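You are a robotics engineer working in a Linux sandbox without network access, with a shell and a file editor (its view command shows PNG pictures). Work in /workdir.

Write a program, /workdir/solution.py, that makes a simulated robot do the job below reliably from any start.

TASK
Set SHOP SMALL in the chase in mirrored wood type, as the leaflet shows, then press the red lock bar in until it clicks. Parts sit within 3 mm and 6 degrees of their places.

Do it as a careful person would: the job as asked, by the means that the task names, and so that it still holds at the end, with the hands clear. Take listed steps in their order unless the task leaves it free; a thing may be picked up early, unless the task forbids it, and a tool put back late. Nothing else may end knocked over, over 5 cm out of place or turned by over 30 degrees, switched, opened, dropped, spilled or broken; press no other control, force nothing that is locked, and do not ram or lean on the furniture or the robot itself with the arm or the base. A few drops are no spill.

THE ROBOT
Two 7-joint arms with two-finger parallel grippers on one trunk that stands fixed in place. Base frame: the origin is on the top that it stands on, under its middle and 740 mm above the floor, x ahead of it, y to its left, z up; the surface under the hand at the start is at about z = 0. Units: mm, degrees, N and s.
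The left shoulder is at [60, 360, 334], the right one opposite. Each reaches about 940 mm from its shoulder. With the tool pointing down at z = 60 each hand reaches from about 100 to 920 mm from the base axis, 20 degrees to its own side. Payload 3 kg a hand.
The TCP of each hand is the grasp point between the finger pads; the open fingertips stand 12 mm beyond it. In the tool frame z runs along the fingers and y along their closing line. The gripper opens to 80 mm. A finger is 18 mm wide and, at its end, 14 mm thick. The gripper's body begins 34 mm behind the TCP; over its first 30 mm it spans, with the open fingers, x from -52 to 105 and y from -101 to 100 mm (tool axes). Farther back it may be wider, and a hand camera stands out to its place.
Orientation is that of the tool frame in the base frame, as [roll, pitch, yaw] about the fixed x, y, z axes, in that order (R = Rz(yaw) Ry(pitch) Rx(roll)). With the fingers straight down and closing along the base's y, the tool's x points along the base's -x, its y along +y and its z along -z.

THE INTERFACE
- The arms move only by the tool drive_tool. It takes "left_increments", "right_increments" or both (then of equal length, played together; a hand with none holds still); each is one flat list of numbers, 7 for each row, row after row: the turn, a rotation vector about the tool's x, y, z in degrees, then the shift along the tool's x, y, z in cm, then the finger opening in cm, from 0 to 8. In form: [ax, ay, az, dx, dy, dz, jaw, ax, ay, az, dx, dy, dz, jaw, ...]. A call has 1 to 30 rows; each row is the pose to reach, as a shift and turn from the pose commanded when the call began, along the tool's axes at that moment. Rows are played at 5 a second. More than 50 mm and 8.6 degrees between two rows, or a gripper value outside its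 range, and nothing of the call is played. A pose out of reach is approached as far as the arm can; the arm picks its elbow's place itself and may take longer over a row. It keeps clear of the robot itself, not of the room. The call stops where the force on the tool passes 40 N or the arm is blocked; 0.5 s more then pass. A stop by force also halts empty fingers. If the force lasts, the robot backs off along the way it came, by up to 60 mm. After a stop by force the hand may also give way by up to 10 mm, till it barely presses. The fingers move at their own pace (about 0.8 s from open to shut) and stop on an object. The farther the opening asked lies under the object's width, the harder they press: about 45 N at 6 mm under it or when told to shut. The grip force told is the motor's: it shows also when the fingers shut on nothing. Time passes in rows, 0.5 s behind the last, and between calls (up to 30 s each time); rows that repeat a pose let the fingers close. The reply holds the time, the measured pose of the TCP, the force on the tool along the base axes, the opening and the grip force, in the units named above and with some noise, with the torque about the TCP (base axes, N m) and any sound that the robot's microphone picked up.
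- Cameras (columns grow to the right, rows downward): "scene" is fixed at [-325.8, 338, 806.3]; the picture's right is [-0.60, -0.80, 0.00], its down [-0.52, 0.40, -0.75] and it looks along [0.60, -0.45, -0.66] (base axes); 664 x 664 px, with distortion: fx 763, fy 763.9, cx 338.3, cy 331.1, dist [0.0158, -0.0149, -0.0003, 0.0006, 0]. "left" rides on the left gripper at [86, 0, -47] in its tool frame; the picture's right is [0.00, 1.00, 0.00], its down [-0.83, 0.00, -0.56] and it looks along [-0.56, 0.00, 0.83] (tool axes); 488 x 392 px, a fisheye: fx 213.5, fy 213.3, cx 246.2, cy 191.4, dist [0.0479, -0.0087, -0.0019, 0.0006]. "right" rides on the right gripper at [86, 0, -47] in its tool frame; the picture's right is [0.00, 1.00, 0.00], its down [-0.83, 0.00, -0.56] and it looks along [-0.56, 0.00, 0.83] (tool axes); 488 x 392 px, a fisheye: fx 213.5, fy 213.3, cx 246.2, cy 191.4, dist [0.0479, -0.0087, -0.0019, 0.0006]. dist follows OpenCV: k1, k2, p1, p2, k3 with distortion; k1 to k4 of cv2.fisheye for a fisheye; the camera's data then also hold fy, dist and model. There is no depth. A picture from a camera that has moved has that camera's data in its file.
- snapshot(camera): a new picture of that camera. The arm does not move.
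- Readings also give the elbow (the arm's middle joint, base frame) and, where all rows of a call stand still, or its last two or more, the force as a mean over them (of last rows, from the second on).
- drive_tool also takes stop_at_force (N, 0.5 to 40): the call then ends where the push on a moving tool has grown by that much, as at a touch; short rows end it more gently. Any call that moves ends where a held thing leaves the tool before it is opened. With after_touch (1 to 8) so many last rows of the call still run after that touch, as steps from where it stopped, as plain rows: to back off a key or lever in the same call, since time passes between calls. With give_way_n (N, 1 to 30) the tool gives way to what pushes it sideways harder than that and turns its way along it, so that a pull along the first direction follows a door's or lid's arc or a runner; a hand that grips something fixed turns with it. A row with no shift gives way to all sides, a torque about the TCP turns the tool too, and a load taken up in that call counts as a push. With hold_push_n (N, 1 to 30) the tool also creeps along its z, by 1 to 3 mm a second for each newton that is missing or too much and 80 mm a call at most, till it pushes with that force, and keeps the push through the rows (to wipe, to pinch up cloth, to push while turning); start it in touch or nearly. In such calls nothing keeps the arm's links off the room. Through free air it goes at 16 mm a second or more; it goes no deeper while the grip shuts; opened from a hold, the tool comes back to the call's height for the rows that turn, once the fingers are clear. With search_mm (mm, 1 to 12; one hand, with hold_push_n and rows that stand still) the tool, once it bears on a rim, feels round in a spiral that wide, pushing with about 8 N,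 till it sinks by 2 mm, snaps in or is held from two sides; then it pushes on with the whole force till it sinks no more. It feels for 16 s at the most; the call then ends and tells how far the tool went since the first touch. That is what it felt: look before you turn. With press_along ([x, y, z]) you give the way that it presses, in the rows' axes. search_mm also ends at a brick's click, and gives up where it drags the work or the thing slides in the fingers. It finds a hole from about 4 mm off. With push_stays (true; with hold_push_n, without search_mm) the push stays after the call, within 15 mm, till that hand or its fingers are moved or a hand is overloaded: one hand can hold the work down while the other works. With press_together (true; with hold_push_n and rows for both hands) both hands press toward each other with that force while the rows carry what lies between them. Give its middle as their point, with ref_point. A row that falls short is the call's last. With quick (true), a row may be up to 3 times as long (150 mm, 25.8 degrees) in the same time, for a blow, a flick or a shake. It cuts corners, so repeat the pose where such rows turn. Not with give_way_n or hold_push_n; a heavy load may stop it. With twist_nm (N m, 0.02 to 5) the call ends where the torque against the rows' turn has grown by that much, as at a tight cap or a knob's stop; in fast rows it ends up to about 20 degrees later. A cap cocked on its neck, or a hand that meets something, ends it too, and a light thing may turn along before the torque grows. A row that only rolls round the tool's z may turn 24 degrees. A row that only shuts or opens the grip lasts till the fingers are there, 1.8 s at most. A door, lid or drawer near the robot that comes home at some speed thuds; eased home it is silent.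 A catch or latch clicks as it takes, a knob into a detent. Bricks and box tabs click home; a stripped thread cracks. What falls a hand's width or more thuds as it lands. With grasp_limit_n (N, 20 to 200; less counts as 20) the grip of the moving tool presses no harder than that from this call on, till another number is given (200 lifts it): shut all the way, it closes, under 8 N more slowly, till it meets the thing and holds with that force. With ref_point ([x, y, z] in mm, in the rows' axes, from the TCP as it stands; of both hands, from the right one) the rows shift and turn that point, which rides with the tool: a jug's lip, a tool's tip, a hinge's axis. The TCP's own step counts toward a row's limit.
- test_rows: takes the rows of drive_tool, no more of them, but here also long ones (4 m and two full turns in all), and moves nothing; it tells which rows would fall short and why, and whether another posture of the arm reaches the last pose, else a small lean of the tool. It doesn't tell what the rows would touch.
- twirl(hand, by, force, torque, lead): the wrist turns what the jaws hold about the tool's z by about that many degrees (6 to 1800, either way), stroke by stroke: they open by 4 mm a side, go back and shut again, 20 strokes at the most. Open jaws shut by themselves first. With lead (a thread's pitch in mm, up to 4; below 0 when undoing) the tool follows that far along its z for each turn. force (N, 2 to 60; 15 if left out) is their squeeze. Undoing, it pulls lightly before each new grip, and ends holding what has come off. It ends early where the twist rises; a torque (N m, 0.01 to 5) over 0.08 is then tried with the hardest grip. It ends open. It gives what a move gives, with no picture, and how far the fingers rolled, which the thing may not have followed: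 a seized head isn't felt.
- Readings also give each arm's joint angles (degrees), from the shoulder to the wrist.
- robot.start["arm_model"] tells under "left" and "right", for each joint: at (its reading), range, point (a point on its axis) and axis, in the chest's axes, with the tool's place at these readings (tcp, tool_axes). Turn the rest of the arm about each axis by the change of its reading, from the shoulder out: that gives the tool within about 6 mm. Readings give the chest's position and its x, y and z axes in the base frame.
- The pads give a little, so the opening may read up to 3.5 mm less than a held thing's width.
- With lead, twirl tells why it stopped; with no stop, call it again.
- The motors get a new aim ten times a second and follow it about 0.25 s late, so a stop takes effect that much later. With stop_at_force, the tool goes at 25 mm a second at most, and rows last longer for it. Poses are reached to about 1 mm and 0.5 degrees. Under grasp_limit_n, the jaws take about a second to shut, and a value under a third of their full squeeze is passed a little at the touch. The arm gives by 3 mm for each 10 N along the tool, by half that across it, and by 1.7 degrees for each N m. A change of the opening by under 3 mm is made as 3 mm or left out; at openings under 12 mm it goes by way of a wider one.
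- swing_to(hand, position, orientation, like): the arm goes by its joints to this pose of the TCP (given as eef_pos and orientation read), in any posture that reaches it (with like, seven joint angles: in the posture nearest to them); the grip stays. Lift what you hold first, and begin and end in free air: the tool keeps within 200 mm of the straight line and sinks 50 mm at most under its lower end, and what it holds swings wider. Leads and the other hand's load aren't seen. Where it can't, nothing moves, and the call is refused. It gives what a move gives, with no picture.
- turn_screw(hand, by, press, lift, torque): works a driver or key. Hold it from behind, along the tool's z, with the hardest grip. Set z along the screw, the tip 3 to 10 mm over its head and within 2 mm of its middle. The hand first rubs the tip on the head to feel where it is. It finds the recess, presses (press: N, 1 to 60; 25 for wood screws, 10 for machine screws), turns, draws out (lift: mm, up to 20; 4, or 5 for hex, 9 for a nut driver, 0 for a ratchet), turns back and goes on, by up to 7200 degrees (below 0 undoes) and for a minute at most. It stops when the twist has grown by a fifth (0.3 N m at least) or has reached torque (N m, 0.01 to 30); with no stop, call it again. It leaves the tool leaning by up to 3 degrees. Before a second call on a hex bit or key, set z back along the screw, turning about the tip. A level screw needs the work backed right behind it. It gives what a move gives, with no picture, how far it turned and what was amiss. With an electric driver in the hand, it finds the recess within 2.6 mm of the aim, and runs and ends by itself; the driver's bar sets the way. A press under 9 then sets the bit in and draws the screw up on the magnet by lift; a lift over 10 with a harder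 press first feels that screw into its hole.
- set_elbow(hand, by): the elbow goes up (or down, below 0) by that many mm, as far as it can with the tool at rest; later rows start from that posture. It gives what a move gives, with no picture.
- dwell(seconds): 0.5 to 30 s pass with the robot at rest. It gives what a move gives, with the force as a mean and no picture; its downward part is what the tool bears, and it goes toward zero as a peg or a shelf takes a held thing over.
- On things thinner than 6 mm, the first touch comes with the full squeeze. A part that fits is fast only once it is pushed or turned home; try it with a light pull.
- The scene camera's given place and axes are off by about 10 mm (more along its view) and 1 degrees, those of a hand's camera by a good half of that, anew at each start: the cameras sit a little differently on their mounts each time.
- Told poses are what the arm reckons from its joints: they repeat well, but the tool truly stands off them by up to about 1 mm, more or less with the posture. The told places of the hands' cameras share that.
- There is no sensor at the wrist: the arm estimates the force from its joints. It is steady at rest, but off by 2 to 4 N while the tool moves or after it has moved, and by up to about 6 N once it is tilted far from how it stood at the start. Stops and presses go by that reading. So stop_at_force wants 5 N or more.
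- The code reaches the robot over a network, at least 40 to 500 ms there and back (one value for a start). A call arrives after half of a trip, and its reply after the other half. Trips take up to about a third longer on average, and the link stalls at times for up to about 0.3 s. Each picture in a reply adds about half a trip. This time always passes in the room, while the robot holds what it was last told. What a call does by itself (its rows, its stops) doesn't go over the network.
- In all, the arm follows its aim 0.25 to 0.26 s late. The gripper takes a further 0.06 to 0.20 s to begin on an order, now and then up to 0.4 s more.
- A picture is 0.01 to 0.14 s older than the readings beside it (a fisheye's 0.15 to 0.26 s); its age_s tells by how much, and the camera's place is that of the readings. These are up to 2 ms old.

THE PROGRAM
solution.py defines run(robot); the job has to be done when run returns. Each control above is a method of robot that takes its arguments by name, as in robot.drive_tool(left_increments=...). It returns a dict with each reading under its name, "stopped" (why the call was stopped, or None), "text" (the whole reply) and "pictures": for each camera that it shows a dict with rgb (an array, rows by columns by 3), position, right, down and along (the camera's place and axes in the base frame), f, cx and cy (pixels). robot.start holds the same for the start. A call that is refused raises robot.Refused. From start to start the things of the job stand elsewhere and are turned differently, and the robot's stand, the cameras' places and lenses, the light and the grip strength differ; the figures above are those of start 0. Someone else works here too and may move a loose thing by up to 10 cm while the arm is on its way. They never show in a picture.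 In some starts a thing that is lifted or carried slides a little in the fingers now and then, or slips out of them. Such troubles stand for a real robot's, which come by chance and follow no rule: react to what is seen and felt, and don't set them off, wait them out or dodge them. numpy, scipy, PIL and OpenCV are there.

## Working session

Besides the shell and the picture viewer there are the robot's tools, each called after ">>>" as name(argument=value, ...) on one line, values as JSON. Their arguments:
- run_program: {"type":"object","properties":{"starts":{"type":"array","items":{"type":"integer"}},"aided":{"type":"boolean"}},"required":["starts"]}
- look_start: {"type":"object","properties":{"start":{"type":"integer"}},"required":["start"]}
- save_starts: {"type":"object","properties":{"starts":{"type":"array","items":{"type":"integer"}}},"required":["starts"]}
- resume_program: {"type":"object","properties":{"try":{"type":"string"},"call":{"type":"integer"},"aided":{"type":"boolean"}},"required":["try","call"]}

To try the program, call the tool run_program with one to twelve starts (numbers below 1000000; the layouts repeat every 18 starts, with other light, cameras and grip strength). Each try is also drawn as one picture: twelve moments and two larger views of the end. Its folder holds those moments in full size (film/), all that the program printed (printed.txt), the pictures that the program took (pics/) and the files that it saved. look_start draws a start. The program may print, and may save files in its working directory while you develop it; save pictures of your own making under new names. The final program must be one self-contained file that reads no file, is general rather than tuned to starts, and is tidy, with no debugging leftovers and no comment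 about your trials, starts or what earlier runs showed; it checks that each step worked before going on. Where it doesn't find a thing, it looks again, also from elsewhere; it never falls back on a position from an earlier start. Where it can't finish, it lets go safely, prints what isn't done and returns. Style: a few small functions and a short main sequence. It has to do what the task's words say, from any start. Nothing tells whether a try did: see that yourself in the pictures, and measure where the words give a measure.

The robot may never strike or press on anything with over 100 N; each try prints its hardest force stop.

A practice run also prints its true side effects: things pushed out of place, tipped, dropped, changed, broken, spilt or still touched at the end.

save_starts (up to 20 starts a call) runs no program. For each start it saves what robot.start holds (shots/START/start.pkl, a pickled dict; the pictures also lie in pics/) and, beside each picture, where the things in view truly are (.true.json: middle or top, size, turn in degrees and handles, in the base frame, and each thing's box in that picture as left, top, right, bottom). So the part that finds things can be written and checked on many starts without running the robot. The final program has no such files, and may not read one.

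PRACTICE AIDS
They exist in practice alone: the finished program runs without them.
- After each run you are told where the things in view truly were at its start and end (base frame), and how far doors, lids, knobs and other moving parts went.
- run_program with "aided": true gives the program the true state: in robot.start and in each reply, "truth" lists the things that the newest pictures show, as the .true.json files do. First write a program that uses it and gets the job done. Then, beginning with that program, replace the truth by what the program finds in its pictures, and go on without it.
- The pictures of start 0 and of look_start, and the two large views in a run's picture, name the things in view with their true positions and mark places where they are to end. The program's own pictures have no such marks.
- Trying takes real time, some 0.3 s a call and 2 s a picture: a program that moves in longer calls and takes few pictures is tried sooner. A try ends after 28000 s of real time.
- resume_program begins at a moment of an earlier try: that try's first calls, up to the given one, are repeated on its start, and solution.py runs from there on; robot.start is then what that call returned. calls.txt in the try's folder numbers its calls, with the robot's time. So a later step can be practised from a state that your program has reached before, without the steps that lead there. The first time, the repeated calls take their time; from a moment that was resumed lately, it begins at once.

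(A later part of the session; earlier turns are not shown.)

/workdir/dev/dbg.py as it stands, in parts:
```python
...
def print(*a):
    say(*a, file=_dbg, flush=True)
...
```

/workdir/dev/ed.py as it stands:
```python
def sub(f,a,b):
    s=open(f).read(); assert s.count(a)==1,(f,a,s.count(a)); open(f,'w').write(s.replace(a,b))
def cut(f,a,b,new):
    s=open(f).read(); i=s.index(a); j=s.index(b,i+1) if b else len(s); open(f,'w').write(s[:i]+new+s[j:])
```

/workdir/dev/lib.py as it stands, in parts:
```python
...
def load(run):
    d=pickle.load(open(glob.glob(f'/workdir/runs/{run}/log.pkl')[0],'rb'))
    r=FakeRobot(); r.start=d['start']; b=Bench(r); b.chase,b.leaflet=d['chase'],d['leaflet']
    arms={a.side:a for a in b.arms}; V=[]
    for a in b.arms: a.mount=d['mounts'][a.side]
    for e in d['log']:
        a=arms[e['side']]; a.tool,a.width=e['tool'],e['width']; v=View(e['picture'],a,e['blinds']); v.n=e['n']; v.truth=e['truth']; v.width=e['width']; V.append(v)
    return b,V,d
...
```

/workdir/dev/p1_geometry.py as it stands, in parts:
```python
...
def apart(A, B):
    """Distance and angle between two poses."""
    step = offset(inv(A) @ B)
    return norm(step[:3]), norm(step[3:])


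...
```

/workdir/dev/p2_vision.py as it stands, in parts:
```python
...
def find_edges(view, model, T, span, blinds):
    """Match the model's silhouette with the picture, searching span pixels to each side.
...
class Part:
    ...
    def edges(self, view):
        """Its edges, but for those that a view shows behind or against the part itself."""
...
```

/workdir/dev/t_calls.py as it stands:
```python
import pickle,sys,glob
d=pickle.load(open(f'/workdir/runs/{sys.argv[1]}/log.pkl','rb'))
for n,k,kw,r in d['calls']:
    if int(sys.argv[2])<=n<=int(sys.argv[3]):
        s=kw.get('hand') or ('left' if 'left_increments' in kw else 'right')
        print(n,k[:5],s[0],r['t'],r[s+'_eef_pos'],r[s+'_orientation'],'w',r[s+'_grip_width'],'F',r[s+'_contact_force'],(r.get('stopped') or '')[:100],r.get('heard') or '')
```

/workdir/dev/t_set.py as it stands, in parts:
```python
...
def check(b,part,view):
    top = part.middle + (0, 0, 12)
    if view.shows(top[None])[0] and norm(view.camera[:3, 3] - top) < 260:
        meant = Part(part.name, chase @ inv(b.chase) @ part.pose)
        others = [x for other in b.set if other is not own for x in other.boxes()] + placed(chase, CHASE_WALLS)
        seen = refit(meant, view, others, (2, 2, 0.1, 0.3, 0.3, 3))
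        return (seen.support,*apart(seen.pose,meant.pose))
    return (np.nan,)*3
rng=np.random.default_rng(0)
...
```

```bash
cd /workdir/dev; python - <<'E'
from ed import *
sub('t_set.py',"return (seen.support,*apart(seen.pose,meant.pose))","return (seen.support,*apart(seen.pose,meant.pose),len(find_edges(view,meant.edges(view),meant.pose,2,others)[0]))")
sub('t_set.py',"(np.nan,)*3","(np.nan,)*4")
E
export OMP_NUM_THREADS=1 OPENBLAS_NUM_THREADS=1; (python t_set.py 0 & python t_set.py 1; wait); cat > t_c.py <<'E'
import pickle,numpy as np
np.set_printoptions(precision=2,suppress=True,linewidth=170)
R=pickle.load(open('/tmp/set0.pkl','rb'))+pickle.load(open('/tmp/set1.pkl','rb'))
for n in ['SHOPMA','L','block','strip']:
  for lo,hi in ((0,12),(12,20),(20,30),(30,45),(45,70),(70,999)):
    A=np.array([r[4:] for r in R if r[2] in n and lo<=r[7]<hi])
    if not len(A): continue
    P=A[:,:3]; N=A[np.isfinite(A[:,4]),4:]
    ok=lambda X,t:np.mean((X[:,0]>t)&(X[:,1]<3)&(X[:,2]<6))
    print(n,lo,hi,len(P),'support',np.percentile(P[:,0],(0,2,10,50)),'pass',np.array([ok(P,t) for t in (.3,.45,.55,.65)]),'neg pass',np.array([ok(N,t) for t in (.3,.45,.55,.65)]))
for r in R:
    if r[2] in 'SHOPMAL' and r[7]>=30 and not (r[4]>.5 and r[5]<3 and r[6]<6): print(r[:3],np.array(r[3:8]))
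E
python t_c.py
```

```text
SHOPMA 0 12 2 support [0. 0. 0. 0.] pass [0. 0. 0. 0.] neg pass [0. 0. 0. 0.]
SHOPMA 12 20 7 support [0.28 0.28 0.29 0.71] pass [0.71 0.71 0.57 0.57] neg pass [0.2 0.2 0.  0. ]
SHOPMA 20 30 56 support [0.34 0.49 0.61 0.85] pass [0.98 0.96 0.91 0.84] neg pass [0.36 0.18 0.07 0.02]
SHOPMA 30 45 543 support [0.26 0.6  0.7  0.85] pass [0.99 0.98 0.97 0.92] neg pass [0.27 0.09 0.03 0.01]
SHOPMA 45 70 1368 support [0.19 0.49 0.65 0.83] pass [0.99 0.98 0.96 0.89] neg pass [0.27 0.1  0.05 0.02]
SHOPMA 70 999 221 support [0.33 0.46 0.62 0.84] pass [0.97 0.95 0.92 0.84] neg pass [0.21 0.07 0.03 0.01]
L 0 12 4 support [0. 0. 0. 0.] pass [0. 0. 0. 0.] neg pass [0. 0. 0. 0.]
L 20 30 97 support [0.   0.77 0.85 0.92] pass [0.99 0.99 0.99 0.99] neg pass [0.5  0.41 0.3  0.18]
L 30 45 106 support [0.6  0.72 0.87 0.97] pass [0.99 0.99 0.99 0.99] neg pass [0.28 0.24 0.13 0.09]
L 45 70 10 support [0.   0.15 0.73 0.98] pass [0.9 0.9 0.9 0.9] neg pass [0.3 0.1 0.1 0.1]
block 0 12 5 support [0. 0. 0. 0.] pass [0.2 0.2 0.2 0.2] neg pass [0. 0. 0. 0.]
block 12 20 49 support [0.   0.   0.58 0.94] pass [0.65 0.65 0.65 0.65] neg pass [0.2  0.18 0.18 0.18]
block 20 30 18 support [0.   0.17 0.64 0.91] pass [0.56 0.56 0.5  0.5 ] neg pass [0.41 0.29 0.18 0.18]
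block 30 45 186 support [0.28 0.46 0.55 0.88] pass [0.9  0.89 0.82 0.79] neg pass [0.24 0.14 0.08 0.06]
block 45 70 52 support [0.36 0.39 0.54 0.63] pass [0.98 0.92 0.83 0.42] neg pass [0.17 0.02 0.02 0.02]
strip 0 12 10 support [0. 0. 0. 0.] pass [0. 0. 0. 0.] neg pass [0. 0. 0. 0.]
strip 12 20 1 support [0.94 0.94 0.94 0.94] pass [1. 1. 1. 1.] neg pass [0. 0. 0. 0.]
strip 20 30 5 support [0. 0. 0. 0.] pass [0.4 0.4 0.4 0.2] neg pass [0.2 0.2 0.  0. ]
strip 30 45 5 support [0. 0. 0. 0.] pass [0.4 0.4 0.4 0.4] neg pass [0. 0. 0. 0.]
strip 45 70 63 support [0. 0. 0. 0.] pass [0.35 0.3  0.29 0.25] neg pass [0.08 0.07 0.05 0.05]
strip 70 999 242 support [0.   0.   0.   0.45] pass [0.67 0.5  0.35 0.27] neg pass [0.19 0.15 0.13 0.11]
('029_start10', 24, 'H') [63.7   0.34  2.46  0.13 64.  ]
('029_start10', 62, 'L') [62.  0.  0.  0. 48.]
('029_start12', 43, 'S') [63.3   0.49  2.02  0.23 47.  ]
('029_start2', 53, 'P') [63.6   0.4   1.15  1.1  52.  ]
('029_start7', 35, 'S') [71.    0.34  2.05  0.28 35.  ]
('029_start7', 35, 'H') [71.    0.95  3.48  1.13 82.  ]
('029_start7', 35, 'O') [71.    0.92  3.21  1.23 54.  ]
('029_start7', 47, 'H') [74.3   0.34  2.4   0.29 50.  ]
('029_start7', 47, 'O') [74.3   0.86  3.24  1.22 62.  ]
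('029_start7', 49, 'S') [119.8    0.75   3.46   0.07  33.  ]
('029_start7', 49, 'H') [119.8   0.8   3.5   1.1  77. ]
('029_start7', 54, 'S') [67.6   0.19  2.15  0.58 58.  ]
('029_start7', 54, 'H') [67.6   0.39  2.85  1.21 64.  ]
('029_start7', 54, 'O') [67.6   0.36  1.72  0.26 60.  ]
('029_start7', 59, 'S') [66.1   0.73  3.37  0.86 38.  ]
('029_start7', 59, 'H') [66.1   0.94  3.23  0.58 42.  ]
('029_start7', 60, 'S') [63.9   0.66  3.43  1.57 45.  ]
('029_start7', 60, 'H') [63.9   0.91  3.43  0.73 45.  ]
('029_start7', 71, 'S') [68.3   0.2   1.48  0.45 50.  ]
('029_start7', 71, 'H') [68.3   0.38  3.25  0.39 64.  ]
('029_start7', 71, 'O') [68.3   0.41  1.91  0.87 61.  ]
('029_start7', 71, 'P') [68.3   0.82  3.11  0.46 30.  ]
('029_start7', 71, 'S') [68.3   0.26  1.42  0.08 39.  ]
('029_start7', 71, 'M') [68.3   0.84  4.05  0.94 92.  ]
('029_start7', 75, 'A') [119.9    0.74   3.56   0.33  47.  ]
('029_start7', 78, 'S') [70.2   0.21  1.48  1.37 53.  ]
('029_start7', 78, 'H') [70.2   0.5   3.43  0.82 64.  ]
('029_start7', 78, 'O') [70.2   0.36  2.09  0.09 61.  ]
('029_start7', 78, 'M') [70.2   0.88  3.04  1.29 82.  ]
('029_start7', 80, 'S') [119.8    0.83   4.75   0.06  58.  ]
('029_start7', 80, 'H') [119.8    0.77   4.56   0.9   77.  ]
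('029_start7', 80, 'O') [119.8    0.76   3.95   0.72  60.  ]
('029_start7', 80, 'S') [119.8    0.91   3.44   0.04  41.  ]
('029_start7', 80, 'M') [119.8    0.87   3.6    0.86 100.  ]
('029_start7', 82, 'A') [119.8    0.78   3.07   1.66  65.  ]
('029_start7', 82, 'L') [119.8   0.6   3.    2.8  42. ]
('029_start7', 85, 'M') [69.7   0.46  1.57  0.66 82.  ]
('029_start7', 95, 'S') [87.7   0.22  2.2   0.98 50.  ]
('029_start7', 95, 'H') [87.7   0.32  3.89  0.65 64.  ]
('029_start7', 95, 'O') [87.7   0.41  2.72  1.47 62.  ]
('029_start7', 95, 'P') [87.7   0.88  4.04  0.14 36.  ]
('029_start7', 95, 'S') [87.7   0.21  0.44  1.77 54.  ]
('029_start7', 95, 'M') [87.7   0.9   4.44  2.44 78.  ]
('030_start20', 24, 'P') [63.5   0.34  1.1   0.35 32.  ]
('030_start20', 56, 'S') [68.1   0.38  1.36  0.67 56.  ]
('030_start20', 56, 'M') [68.1   0.42  1.87  1.62 66.  ]
('030_start28', 24, 'H') [77.    0.63  3.2   0.33 64.  ]
('029_start1', 41, 'P') [61.6   0.42  0.62  0.37 50.  ]
('029_start1', 49, 'P') [63.8   0.5   2.22  0.24 52.  ]
('029_start1', 54, 'M') [69.5   0.34  1.7   0.41 82.  ]
('029_start13', 45, 'P') [119.9    0.49   0.72   0.05  47.  ]
('029_start13', 46, 'P') [58.    0.45  0.76  0.2  31.  ]
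('029_start13', 64, 'M') [71.9   0.39  1.29  0.82 82.  ]
('029_start15', 86, 'M') [68.    0.48  0.78  0.09 82.  ]
('029_start15', 91, 'M') [69.7   0.33  1.02  0.15 82.  ]
('029_start3', 38, 'S') [63.4   0.49  1.88  0.12 51.  ]
('029_start3', 38, 'M') [63.4   0.46  0.95  1.53 74.  ]
('029_start3', 41, 'H') [63.6   0.45  1.6   0.21 63.  ]
('029_start3', 41, 'O') [63.6   0.41  1.08  0.21 61.  ]
('029_start3', 41, 'M') [63.6   0.46  2.07  1.24 57.  ]
('029_start3', 41, 'A') [63.6   0.48  0.32  0.14 67.  ]
('029_start9', 43, 'O') [63.9   0.35  0.06  0.04 49.  ]
('029_start9', 43, 'P') [63.9   0.5   1.19  0.27 30.  ]
('029_start9', 49, 'H') [63.3   0.38  0.41  0.27 55.  ]
('029_start9', 49, 'P') [63.3   0.5   0.96  0.79 50.  ]
('030_start19', 53, 'M') [69.6   0.49  1.14  0.73 82.  ]
('030_start23', 52, 'S') [59.7   0.49  1.01  0.54 51.  ]
('030_start27', 49, 'O') [63.7   0.36  1.21  0.59 53.  ]
('030_start27', 49, 'P') [63.7   0.44  1.47  1.05 50.  ]
('030_start27', 54, 'M') [69.1   0.39  1.47  0.1  82.  ]
('030_start27', 54, 'A') [69.1   0.49  1.45  0.05 62.  ]
('030_start27', 58, 'M') [59.3   0.94  3.97  0.27 32.  ]
```

```bash
cd /workdir/runs; for d in 028_* 029_* 030_*; do grep -A1 "^  pushed" $d/dbg.txt | grep "^set" | tr '\n' ' ' | sed "s/^/$d /"; echo; done | cut -c1-200; grep -h "^pressed" 029_*/dbg.txt 030_*/dbg.txt | tr '\n' ';'; echo; grep -h "pushed" 030_start2[2-5]/dbg.txt
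```

```text
028_start10 set strip [-0.4 -1.1 -0.1] 0.66 True 

028_start12 set strip [-0.8 -1.2 -0.2] 0.89 True 


028_start16 set strip [-0.1 -0.6  0. ] 0.92 True 
028_start2 set strip [ 0.7 -0.8  0. ] 0.52 True set L [-0.6  0.3 -0.1] 0.98 True 
028_start4 set strip [-0.8 -1.4  0.1] 0.50 True set L [-0.7 -0.2  0. ] 1.00 True 
028_start5 set strip [-0.  -0.9 -0.1] 0.52 True set L [-1.3 -0.4  0.3] 0.98 True 
028_start6 set strip [ 1.2 -1.   0.1] 0.51 True set L [-1.5  0.4  0. ] 1.00 True 

028_start8 set strip [-0.  -1.2 -0. ] 0.50 True set L [-1.6  0.4 -0.1] 1.00 True 
029_start0 set strip [-0.  -1.1  0. ] 0.66 True set L [-1.5  0.3  0.1] 1.00 True 
029_start1 set strip [0.5 0.6 0.1] 0.87 True set L [-1.4 -0.  -0. ] 0.68 True 
029_start10 set strip [-0.  -1.3 -0.2] 0.65 True set L [-1.7  0.3 -0. ] 1.00 True 
029_start11 set strip [ 0.2 -0.4  0.1] 0.89 True 
029_start12 set strip [-0.8 -1.1 -0.2] 0.63 True set L [-1.5  0.3 -0. ] 1.00 True 
029_start13 set strip [ 0.5 -1.1  0.1] 0.55 True set L [-1.5 -0.5 -0. ] 0.78 True 
029_start14 set strip [1.2 1.2 0.2] 0.54 True set L [-1.   0.1 -0.5] 1.00 True 
029_start15 set strip [-1.1 -1.   0.1] 0.81 True set L [-1.5 -0.4 -0.2] 0.80 True 
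029_start2 set strip [ 0.8 -0.9 -0.2] 0.54 True set L [-0.9  0.3  0.1] 0.98 True 
029_start3 set strip [-0.  -1.  -0.1] 0.51 True set L [-1.7  0.4 -0. ] 0.98 True 
029_start7 set strip [ 0.8 -2.2 -0.2] 0.61 True set L [-0.9  0.1 -0.3] 0.98 True 
029_start9 set strip [-0.  -1.1 -0. ] 0.52 True set L [-1.5 -0.5 -0.1] 0.80 True 
030_start18 set strip [-0.  -1.  -0.2] 0.69 True set L [-1.6  0.2  0.3] 1.00 True 
030_start19 set strip [-0.   0.4 -0.1] 0.93 True set L [-1.5 -0.1  0.1] 0.83 True 
030_start20 set strip [-0.6 -0.5  0.1] 0.82 True set L [-0.4 -0.2 -0.2] 1.00 True 

030_start22 set strip [-1.2 -1.4 -0.1] 0.50 True set L [-1.3  0.4 -0. ] 1.00 True 
030_start23 set strip [ 0.5 -1.2 -0.2] 0.61 True set L [-1.5 -0.3  0.2] 1.00 True 
030_start24 set strip [-0.  -1.  -0.2] 0.48 True set L [-0.8  0.3  0.1] 1.00 True 
030_start25 set strip [-0.  -1.1 -0.1] 0.84 True set L [-1.5  0.  -0.2] 0.83 True 
030_start26 set strip [-0.  -1.3 -0.1] 0.97 True set L [-1.6  0.1 -0.4] 1.00 True 
030_start27 set strip [ 1.  -1.3  0. ] 0.51 True set L [-1.6 -0.1 -0.2] 0.80 True 
030_start28 set strip [-0.8 -1.1 -0.1] 0.54 True set L [-0.6  0.3 -0.2] 1.00 True 

pressed 15 0.5117998216287631 [True, False];pressed 15 2.377569476073589 [False, False];pressed 28 0.7775694760735874 [False, True];pressed 15 0.46140760136784564 [True, False];pressed 15 0.15211387338072768 [False, True];pressed 15 1.1881552090522192 [False, True];pressed 15 1.8763019504252867 [False, False];pressed 28 0.4763019504252881 [False, True];pressed 15 1.6515806387689054 [False, False];pressed 28 0.6515806387689054 [True, False];pressed 15 1.3514508537833265 [False, False];pressed 28 0.15145085378332368 [True, False];pressed 15 2.2531723658926097 [False, False];pressed 28 0.9531723658926055 [False, False];pressed 37 0.6531723658926083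 [False, True];pressed 15 2.3520050587398345 [False, False];pressed 28 1.252005058739833 [False, True];pressed 15 1.0423773114522419 [False, True];pressed 15 2.226424866001757 [False, False];pressed 28 0.92642486600176 [False, True];pressed 15 0.44164900534391904 [False, True];pressed 15 0.527237285528436 [True, False];pressed 15 1.6164966412125352 [False, False];pressed 28 0.816496641212531 [True, False];pressed 15 0.6435064277386644 [True, False];pressed 15 1.1390206092247581 [False, True];pressed 15 1.6851100847019254 [False, False];pressed 28 0.3851100847019282 [False, False];pressed 37 0.4851100847019296 [False, True];pressed 15 0.6855014153558017 [False, True];pressed 15 0.7685954668340713 [False, False];pressed 28 0.6685954668340699 [False, True];pressed 15 1.082024249868823 [True, False];
  pushed [1.2 0.1 0.  0.1 0.1 0. ] [-5.7, 1.6, 0.9]
  pushed [ 1.2  0.3  0.4  0.3 -0.  -0.2] [-2.2, 0.8, -2.5]
  pushed [ 1.3  0.1 -0.2  0.   0.1 -0.1] [-3.9, 0.3, -1.1]
  pushed [ 1.2  0.   0.4  0.2  0.4 -0.3] [-1.8, 0.7, -1.2]
  pushed [ 1.2 -0.   0.4 -0.2  0.  -0.1] [-2.9, -1.9, -0.1]
  pushed [ 0.9 -0.5  0.2  0.1 -0.   0.1] [-2.2, -2.2, 0.2]
  pushed [ 1.  -0.1 -0.3  0.3  0.1 -0.2] [-1.9, -2.9, 1.5]
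  pushed [ 0.9  0.2  0.2 -0.1  0.4 -0.3] [-3.4, 0.5, 1.0]
  pushed [ 1.3  0.   0.2  0.1 -0.2  0. ] [-5.6, 0.5, -0.6]
  pushed [ 1.1  0.2  0.5 -0.1  0.3  0.1] [-4.7, 0.2, 2.3]
  pushed [ 1.1 -0.2 -0.4 -0.2 -0.2  0.2] [-5.1, -0.2, -0.4]
  pushed [ 1.2 -0.1  0.5 -0.1 -0.2 -0. ] [-3.2, -0.4, 0.0]
  pushed [ 1.2  1.   1.   0.1  0.3 -0.1] [-6.6, -1.1, 1.6]
  pushed [-1.6 -0.4  0.6  0.2 -0.1 -0. ] [-5.7, 0.8, 1.6]
  pushed [-1.7  0.3  0.2  0.2 -0.2  0.4] [-7.8, 0.9, 2.1]
  pushed [-1.5 -0.1 -0.1  0.1  0.1 -0.1] [-8.6, 1.5, 1.7]
```

```bash
cd /workdir/dev; for s in 19 26 20 22; do n=$(grep -B3 "^pressed" ../runs/030_start$s/dbg.txt | grep -o "#[0-9]* t=" | tail -1 | tr -dc 0-9); echo "== $s"; python t_calls.py 030_start$s $((n-3)) $((n+1)) | cut -c1-250; grep -i "hardest\|force" ../runs/030_start$s/printed.txt; done; python - <<'E'
import pickle
d=pickle.load(open('/workdir/runs/030_start26/log.pkl','rb'))
for n,k,kw,r in d['calls'][-4:]: print(n,{a:b for a,b in r.items() if 'joint' not in a and 'chest' not in a})
E
```

```text
== 19
434 drive r 756.3 [333.6, -100.7, 98.9] [-179.9, 0.1, 0.1] w 0.0 F [0.2, -3.6, -0.4]  
436 drive r 757.5 [332.6, -100.7, 64.0] [179.9, -0.2, -0.4] w 0.0 F [1.8, -1.5, 2.7]  
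437 drive r 760.0 [332.9, -100.5, 54.1] [179.9, -0.2, -0.4] w 0.0 F [1.9, -1.8, 1.5] stopped in row 10 (right hand): the force on the tool passed its limit at 52 N (the readings are fro snap
438 drive r 761.2 [332.4, -101.1, 113.1] [179.9, -0.2, -0.4] w 0.0 F [1.2, -3.0, 0.8]  
== 26
1081 drive r 1995.7 [282.4, -99.7, 98.5] [-180.0, 0.1, 179.7] w 0.0 F [0.2, -0.5, -1.9]  
1083 drive r 1996.8 [282.8, -99.2, 64.1] [-179.9, 0.1, -179.9] w 0.0 F [1.0, -0.8, -0.2]  
1084 drive r 1999.3 [282.1, -99.1, 54.3] [180.0, 0.1, -179.8] w 0.2 F [0.2, 0.8, 0.8] stopped in row 10 (right hand): the force on the tool passed its limit at 69 N (the readings are fro snap
1085 drive r 2001.2 [283.9, -100.3, 113.3] [-179.9, 0.1, 179.7] w 0.0 F [-0.5, -0.6, -2.1]  
== 20
418 drive l 800.1 [333.1, -99.9, 98.8] [-179.9, -0.2, 179.9] w 0.0 F [-0.7, 1.2, -1.1]  
420 drive l 801.7 [332.8, -99.8, 64.5] [179.8, 0.2, 179.9] w 0.0 F [-0.5, 2.5, 2.3]  
421 drive l 805.0 [332.6, -99.9, 54.7] [179.7, 0.2, 179.9] w 0.0 F [-3.0, 0.8, -0.1] stopped in row 13 (left hand): the force on the tool changed by as much as was asked; the commanded  snap
422 drive l 806.3 [332.8, -98.5, 114.3] [-179.9, -0.1, -179.6] w 0.0 F [-0.8, 1.5, 0.0]  
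== 22
402 drive l 771.0 [282.8, -49.5, 63.4] [179.6, 0.2, -179.6] w 0.0 F [-0.8, 0.0, 3.4]  
403 drive l 774.1 [283.1, -50.8, 55.6] [179.9, 0.2, 179.8] w 0.0 F [-0.8, 3.6, 4.5] stopped in row 11 (left hand): the force on the tool changed by as much as was asked; the commanded  
404 drive l 775.0 [283.1, -48.7, 63.7] [-180.0, -0.3, 179.8] w 0.0 F [-0.5, 2.1, 2.7]  
405 drive l 778.5 [283.0, -49.4, 54.8] [180.0, -0.2, -179.9] w 0.0 F [-0.3, 0.8, 2.3] stopped in row 14 (left hand): the force on the tool changed by as much as was asked; the commanded  snap
406 drive l 780.0 [282.5, -48.9, 114.1] [-180.0, 0.3, -179.8] w 0.0 F [-0.6, 2.1, 1.3]  
1083 {'stopped': None, 't': 1996.8, 'left_eef_pos': [313.4, 613.4, 515.2], 'left_orientation': [-179.8, -0.1, -180.0], 'left_contact_force': [-2.4, 1.3, -1.1], 'left_ft_torque': [-0.04, -0.14, 0.04], 'left_grip_width': 62.5, 'left_grip_force': 0.0, 'left_elbow': [-17.9, 277.9, 639.9], 'right_eef_pos': [282.8, -99.2, 64.1], 'right_orientation': [-179.9, 0.1, -179.9], 'right_contact_force': [1.0, -0.8, -0.2], 'right_ft_torque': [-0.06, 0.1, 0.06], 'right_grip_width': 0.0, 'right_grip_force': 28.8, 'right_elbow': [142.0, -275.9, 639.1]}
1084 {'stopped': 'stopped in row 10 (right hand): the force on the tool passed its limit at 69 N (the readings are from after the stop); the commanded pose is now the measured one', 't': 1999.3, 'left_eef_pos': [313.4, 613.5, 515.2], 'left_orientation': [-179.7, -0.1, -180.0], 'left_contact_force': [-2.4, 1.2, -0.8], 'left_ft_torque': [-0.1, -0.17, -0.01], 'left_grip_width': 62.5, 'left_grip_force': 0.1, 'left_elbow': [-18.1, 278.8, 640.1], 'right_eef_pos': [282.1, -99.1, 54.3], 'right_orientation': [180.0, 0.1, -179.8], 'right_contact_force': [0.2, 0.8, 0.8], 'right_ft_torque': [-0.09, -0.08, 0.24], 'right_grip_width':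 0.2, 'right_grip_force': 1.4, 'right_elbow': [152.1, -267.7, 634.0], 'heard': 'snap', 'stops so far': '1, the hardest at 69 N', 'stopped in row 10 (right hand)': 'the force on the tool passed its limit at 69 N (the readings are from after the stop); the commanded pose is now the measured one'}
1085 {'stopped': None, 't': 2001.2, 'left_eef_pos': [313.4, 613.4, 515.2], 'left_orientation': [-179.8, -0.1, -180.0], 'left_contact_force': [-2.6, 1.3, -0.8], 'left_ft_torque': [-0.15, -0.15, 0.01], 'left_grip_width': 62.5, 'left_grip_force': 0.0, 'left_elbow': [-18.1, 278.8, 640.1], 'right_eef_pos': [283.9, -100.3, 113.3], 'right_orientation': [-179.9, 0.1, 179.7], 'right_contact_force': [-0.5, -0.6, -2.1], 'right_ft_torque': [-0.17, -0.21, 0.09], 'right_grip_width': 0.0, 'right_grip_force': 0.0, 'right_elbow': [89.0, -316.9, 655.9], 'stops so far': '1, the hardest at 69 N'}
1086 {'stopped': None, 't': 2003.6, 'left_eef_pos': [313.4, 613.4, 515.2], 'left_orientation': [-179.7, -0.1, -180.0], 'left_contact_force': [-2.5, 1.3, -0.8], 'left_mean force': [-2.59, 1.27, -0.79], 'left_ft_torque': [-0.15, -0.15, 0.01], 'left_grip_width': 62.5, 'left_grip_force': 0.2, 'left_elbow': [-18.1, 278.8, 640.1], 'right_eef_pos': [283.8, -100.3, 113.2], 'right_orientation': [-179.9, 0.1, 179.7], 'right_contact_force': [-0.5, -0.6, -2.1], 'right_mean force': [-0.52, -0.61, -2.1], 'right_ft_torque': [-0.16, -0.21, 0.09], 'right_grip_width': 79.9, 'right_grip_force': 0.2, 'right_elbow': [88.9, -315.9, 655.8], 'stops so far': '1, the hardest at 69 N'}
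```

```bash
cd /workdir/runs; grep -h "passed its" 0[23]*/dbg.txt | cut -c1-150; grep -l "passed its" 0[23]*/dbg.txt; cd ../dev; cat > x_press.py <<'E'
def run(robot):
    def go(rows, **kw):
        r = robot.drive_tool(right_increments=[v for z in rows for v in (0, 0, 0, 0, 0, z / 10, 0)], **kw)
        print(r['t'], r['right_eef_pos'], r['right_contact_force'], (r['stopped'] or '')[:100], r.get('heard'))
        return r
    go([2, 4, 6, 6])
    for i in range(22):
        r = go([0.6, 0.6])
        if r['stopped'] or r.get('heard') or r['right_contact_force'][2] > 32: break
    go([-10, -20, -30])
E
cp x_press.py ../solution.py
```

```text
   #403 t=740 drive_tool stopped in row 10 (right hand): the force on the tool passed its limit at 40 N (the readin snap
   #449 t=834 drive_tool stopped in row 10 (right hand): the force on the tool passed its limit at 44 N (the readin snap
   #236 t=422 drive_tool stopped in row 17 (left hand): the force on the tool passed its limit at 40 N (the reading None
   #448 t=922 drive_tool stopped in row 9 (right hand): the force on the tool passed its limit at 40 N (the reading None
   #437 t=760 drive_tool stopped in row 10 (right hand): the force on the tool passed its limit at 52 N (the readin snap
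   #1084 t=1999 drive_tool stopped in row 10 (right hand): the force on the tool passed its limit at 69 N (the readin snap
028_start4/dbg.txt
028_start6/dbg.txt
029_start2/dbg.txt
029_start9/dbg.txt
030_start19/dbg.txt
030_start26/dbg.txt
```

>>> resume_program(try="030_start19", call=436, aided=true)

```text
start 19: the program ran to its end; ended at 773 s after 15 calls; force stops 0; side effects: none; picture: runs/031_start19/film.png
truly, at the start (base frame, mm): type letter s middle [246.0, 0.0, 12.0], turned -5.0 degrees; type letter h middle [303.0, 168.0, 12.0], turned -132.0 degrees; type letter o middle [373.0, 241.0, 12.0], turned 105.0 degrees; type letter p middle [460.0, 165.0, 12.0], turned 60.0 degrees; type letter s middle [596.0, 150.0, 12.0], turned -56.0 degrees; type letter m middle [456.0, 33.0, 12.0], turned -105.0 degrees; type letter a middle [230.0, 126.0, 12.0], turned -9.0 degrees; type letter l middle [393.0, 117.0, 12.0], turned 95.0 degrees; type letter l middle [336.0, 66.0, 12.0], turned 145.0 degrees; spacing block middle [236.0, -285.0, 9.0], turned 15.0 degrees; spacing strip middle [284.0, -476.0, 9.0], turned -98.0 degrees; lock bar middle [181.0, -154.0, 10.0], turned 46.0 degrees; type setting leaflet middle [633.0, -114.0, 133.0], turned -86.0 degrees
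truly, at the end (base frame, mm): type letter s middle [416.0, -154.0, 18.0], turned -90.0 degrees; type letter h middle [416.0, -128.0, 18.0], turned -90.0 degrees; type letter o middle [416.0, -101.0, 18.0], turned 90.0 degrees; type letter p middle [416.0, -76.0, 18.0], turned -90.0 degrees; type letter s middle [364.0, -154.0, 18.0], turned -90.0 degrees; type letter m middle [364.0, -124.0, 18.0], turned -90.0 degrees; type letter a middle [364.0, -91.0, 18.0], turned -90.0 degrees; type letter l middle [364.0, -44.0, 18.0], turned -90.0 degrees; type letter l middle [364.0, -65.0, 18.0], turned -90.0 degrees; spacing block middle [416.0, -50.0, 15.0], turned 90.0 degrees; spacing strip middle [390.0, -100.0, 15.0], turned -90.0 degrees; lock bar middle [333.0, -100.0, 24.0], turned -90.0 degrees; type setting leaflet middle [633.0, -114.0, 133.0], turned -86.0 degrees
758.9 [332.3, -100.9, 57.8] [1.7, -1.8, 2.7]  None
759.8 [332.3, -100.8, 58.0] [1.6, -1.9, 2.7]  None
760.8 [332.8, -100.8, 57.0] [2.5, -1.4, 3.0]  None
761.8 [332.6, -100.9, 55.9] [1.1, -1.9, 1.4]  None
762.8 [332.5, -101.0, 55.9] [1.2, -1.9, 1.3]  None
763.8 [332.6, -100.9, 55.3] [0.0, -4.1, 3.6]  None
764.8 [332.6, -100.9, 55.3] [0.5, -4.1, 3.5]  None
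765.8 [332.6, -100.8, 55.3] [0.2, -4.1, 3.9]  None
766.8 [332.6, -100.7, 55.2] [-0.4, -4.8, 6.9]  None
767.8 [332.6, -100.7, 55.2] [-0.5, -4.8, 6.8]  None
768.8 [332.6, -100.6, 55.1] [-1.1, -5.6, 9.8]  None
769.8 [332.7, -100.5, 55.1] [-1.7, -6.4, 12.7]  None
770.7 [332.7, -100.5, 55.1] [-1.7, -6.5, 12.6]  None
771.7 [332.4, -100.8, 53.9] [-2.2, -6.8, 13.1]  snap
772.9 [332.5, -101.3, 80.1] [0.1, -2.5, -0.3]  None
```

```bash
cd /workdir/runs; grep -l "pressed 37" 0[23]*/dbg.txt; grep -B4 -A6 "passed its" 029_start2/dbg.txt | cut -c1-200;  tail -7 029_start9/dbg.txt | cut -c1-160; cd ../dev; python t_calls.py 029_start9 443 450 | cut -c1-200; python t_calls.py 029_start2 232 238 | cut -c1-200; tail -5 ../runs/030_start25/dbg.txt;  tail -5 ../runs/030_start24/dbg.txt
```

```text
029_start3/dbg.txt
030_start25/dbg.txt
    [ 0.2 -2.  -2. ] -> [ 0.2 -2.2  1.3] [2.7, 2.9, 0.8]
set block [ 0.2 -0.2 -0.3] 0.84 True
#226 take strip(199.6,-300.7,9.2 y10.6 r416 s0.80) left 1.1 lean 8 0 0 LAY 0>0 [199.8  -9.5   0. ] w10
held strip [ 0.7  0.6 -1.8  0.   0.3  0.2] 0.92
   #236 t=422 drive_tool stopped in row 17 (left hand): the force on the tool passed its limit at 40 N (the reading None
#241 take strip(198.8,-8.7,9.0 y-0.0 r187 s0.97) left -1.6 lean 0 0 0 SET w10
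held strip [ 0.8  0.4 -0.3 -0.  -0.7  0.3] 0.95
    [0 0 2] -> [0.1 0.1 1.9] [2.4, 0.5, 2.2]
    [ 0  0 -2] -> [0.1 0.6 0.5] [0.8, 2.2, 4.7]
set strip [-0.3 -0.5 -0.3] 0.93 True
  pushed [ 1.1 -0.1  0.6  0.4  0.1  0. ] [-2.0, 0.4, 1.0]
held bar [-0.6 -0.  -0.8  0.1 -0.1 -0. ] 0.72
   #439 t=905 drive_tool stopped in row 11 (right hand): the force on the tool changed by as much as was asked; the snap
    [ 0  0 -2] -> [ 0.1 -0.5  1.3] [-1.9, 1.9, -0.7]
set bar [-0.4  0.2 -0.5] 0.82 True
   #448 t=922 drive_tool stopped in row 9 (right hand): the force on the tool passed its limit at 40 N (the reading None
pressed 15 1.0423773114522419 [False, True]
set bar [ 0.   0.7 -0.3] 0.99 True
444 swing r 915.0 [283.2, -50.1, 99.1] [-179.9, 0.1, -180.0] w 80.2 F [-1.1, 1.6, 0.1]  
445 drive r 917.4 [283.2, -50.1, 99.0] [-179.9, 0.1, -179.9] w 0.0 F [-1.2, 1.8, 0.2]  
447 drive r 919.3 [282.5, -50.5, 64.0] [-179.9, 0.0, -179.9] w 0.0 F [-1.2, 0.6, 0.3]  
448 drive r 921.8 [282.5, -50.2, 55.0] [-180.0, 0.1, -179.9] w 0.0 F [-1.2, 1.5, 0.7] stopped in row 9 (right hand): the force on the tool passed its limit at 40 N (the readings are from 
449 drive r 923.2 [282.2, -51.1, 113.6] [-180.0, 0.1, -179.9] w 0.0 F [-1.8, 1.2, 0.2]  
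450 drive r 925.7 [282.3, -51.0, 113.3] [-179.9, 0.1, -179.9] w 80.2 F [-2.0, 1.1, 0.1]  
232 swing l 415.7 [310.0, -84.2, 83.5] [-177.4, 8.9, 0.3] w 9.2 F [1.8, -1.5, -0.6]  
233 swing l 417.0 [250.6, -9.6, 58.6] [-180.0, 7.7, 0.0] w 9.2 F [0.2, -0.6, 0.1]  
234 drive l 418.1 [250.8, -10.0, 58.6] [-180.0, 7.8, 0.0] w 9.2 F [0.0, -0.5, 0.2]  
236 drive l 422.5 [250.6, -8.3, 19.1] [-180.0, 7.9, 0.0] w 9.2 F [0.8, 0.3, 0.8] stopped in row 17 (left hand): the force on the tool passed its limit at 40 N (the readings are from 
237 drive l 424.3 [250.7, -8.4, 19.1] [-180.0, 7.9, 0.0] w 22.1 F [0.9, 0.2, 0.6]  
238 drive l 425.7 [250.6, -8.4, 59.4] [-180.0, 7.9, 0.0] w 22.1 F [1.7, 0.4, 0.6]  
pressed 15 1.6851100847019254 [False, False]
pressed 28 0.3851100847019282 [False, False]
   #416 t=722 drive_tool  snap
pressed 37 0.4851100847019296 [False, True]
set bar [0.1 1.1 0.1] 0.98 True
    [ 0  0 -2] -> [ 0.  -0.3  2. ] [0.0, -0.2, 3.9]
set bar [-1.1 -0.1 -0. ] 0.81 True
   #503 t=924 drive_tool stopped in row 8 (right hand): the force on the tool changed by as much as was asked; the  snap
pressed 15 1.1390206092247581 [False, True]
set bar [0.  0.6 0.1] 0.80 True
```

```bash
cd /workdir/dev; python t_calls.py 030_start25 409 417 | cut -c1-200; cat > x_press.py <<'E'
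def run(robot):
    def go(rows, **kw):
        r = robot.drive_tool(right_increments=[v for z in rows for v in (0, 0, 0, 0, 0, z / 10, 0)], **kw)
        print(r['t'], r['right_eef_pos'], r['right_contact_force'], (r['stopped'] or '')[:100], r.get('heard'))
        return r
    go([2, 4, 5, 5])
    for i in range(22):
        r = go([0.5, 1])
        if r['stopped'] or r.get('heard') or r['right_contact_force'][2] > 36: break
    go([-10, -20, -30])
E
cp x_press.py ../solution.py
```

```text
409 swing r 711.8 [333.4, -0.1, 99.2] [179.9, -0.2, 179.9] w 79.9 F [-1.1, -2.8, 0.5]  
410 drive r 714.0 [333.4, 0.0, 99.1] [180.0, -0.2, 180.0] w 0.0 F [-1.2, -2.8, 0.6]  
412 drive r 715.1 [332.8, 0.5, 64.3] [180.0, 0.3, 180.0] w 0.0 F [-3.4, -1.0, 1.9]  
413 drive r 717.8 [333.2, 0.7, 55.8] [180.0, 0.3, 180.0] w 0.0 F [-2.0, -1.8, 4.4] stopped in row 10 (right hand): the force on the tool changed by as much as was asked; the commanded 
414 drive r 718.6 [333.1, -0.1, 63.6] [179.9, -0.2, 179.4] w 0.0 F [1.8, -1.9, -0.1]  
415 drive r 721.6 [333.0, 0.3, 54.5] [-180.0, -0.2, -180.0] w 0.0 F [0.2, 0.7, 1.0] stopped in row 12 (right hand): the force on the tool changed by as much as was asked; the commanded 
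416 drive r 722.4 [333.4, 0.1, 64.6] [-180.0, 0.3, 180.0] w 0.0 F [-1.3, 0.2, -0.4]  snap
417 drive r 726.3 [333.7, 0.5, 54.6] [-180.0, 0.3, 180.0] w 0.0 F [-2.3, 1.0, 5.0] stopped in row 16 (right hand): the force on the tool changed by as much as was asked; the commanded 
```

>>> resume_program(try="030_start19", call=436, aided=true)

```text
start 19: the program ran to its end; ended at 769 s after 11 calls; force stops 0; side effects: none; picture: runs/032_start19/film.png
truly, at the start (base frame, mm): type letter s middle [246.0, 0.0, 12.0], turned -5.0 degrees; type letter h middle [303.0, 168.0, 12.0], turned -132.0 degrees; type letter o middle [373.0, 241.0, 12.0], turned 105.0 degrees; type letter p middle [460.0, 165.0, 12.0], turned 60.0 degrees; type letter s middle [596.0, 150.0, 12.0], turned -56.0 degrees; type letter m middle [456.0, 33.0, 12.0], turned -105.0 degrees; type letter a middle [230.0, 126.0, 12.0], turned -9.0 degrees; type letter l middle [393.0, 117.0, 12.0], turned 95.0 degrees; type letter l middle [336.0, 66.0, 12.0], turned 145.0 degrees; spacing block middle [236.0, -285.0, 9.0], turned 15.0 degrees; spacing strip middle [284.0, -476.0, 9.0], turned -98.0 degrees; lock bar middle [181.0, -154.0, 10.0], turned 46.0 degrees; type setting leaflet middle [633.0, -114.0, 133.0], turned -86.0 degrees
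truly, at the end (base frame, mm): type letter s middle [416.0, -154.0, 18.0], turned -90.0 degrees; type letter h middle [416.0, -128.0, 18.0], turned -90.0 degrees; type letter o middle [416.0, -101.0, 18.0], turned 90.0 degrees; type letter p middle [416.0, -76.0, 18.0], turned -90.0 degrees; type letter s middle [364.0, -154.0, 18.0], turned -90.0 degrees; type letter m middle [364.0, -124.0, 18.0], turned -90.0 degrees; type letter a middle [364.0, -91.0, 18.0], turned -90.0 degrees; type letter l middle [364.0, -44.0, 18.0], turned -90.0 degrees; type letter l middle [364.0, -65.0, 18.0], turned -90.0 degrees; spacing block middle [416.0, -50.0, 15.0], turned 90.0 degrees; spacing strip middle [390.0, -100.0, 15.0], turned -90.0 degrees; lock bar middle [333.0, -100.0, 24.0], turned -90.0 degrees; type setting leaflet middle [633.0, -114.0, 133.0], turned -86.0 degrees
758.9 [332.4, -100.9, 59.3] [0.2, -1.6, 3.5]  None
759.8 [332.4, -101.1, 58.2] [2.0, -1.9, 2.2]  None
760.8 [332.4, -101.1, 57.2] [2.3, -2.5, 1.2]  None
761.8 [332.5, -100.9, 56.2] [0.9, -2.7, 0.6]  None
762.8 [332.6, -101.1, 55.3] [1.2, -3.1, 0.4]  None
763.8 [332.6, -101.0, 55.3] [1.1, -3.5, 3.0]  None
764.8 [332.6, -100.9, 55.2] [0.0, -4.3, 6.3]  None
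765.8 [332.7, -100.7, 55.1] [-0.4, -5.0, 9.2]  None
766.8 [332.7, -100.6, 55.1] [-1.1, -5.9, 12.2]  None
767.8 [332.3, -100.8, 54.1] [-0.4, -4.8, 12.5]  snap
769.0 [332.2, -101.1, 79.7] [-0.9, -2.2, -0.4]  None
```

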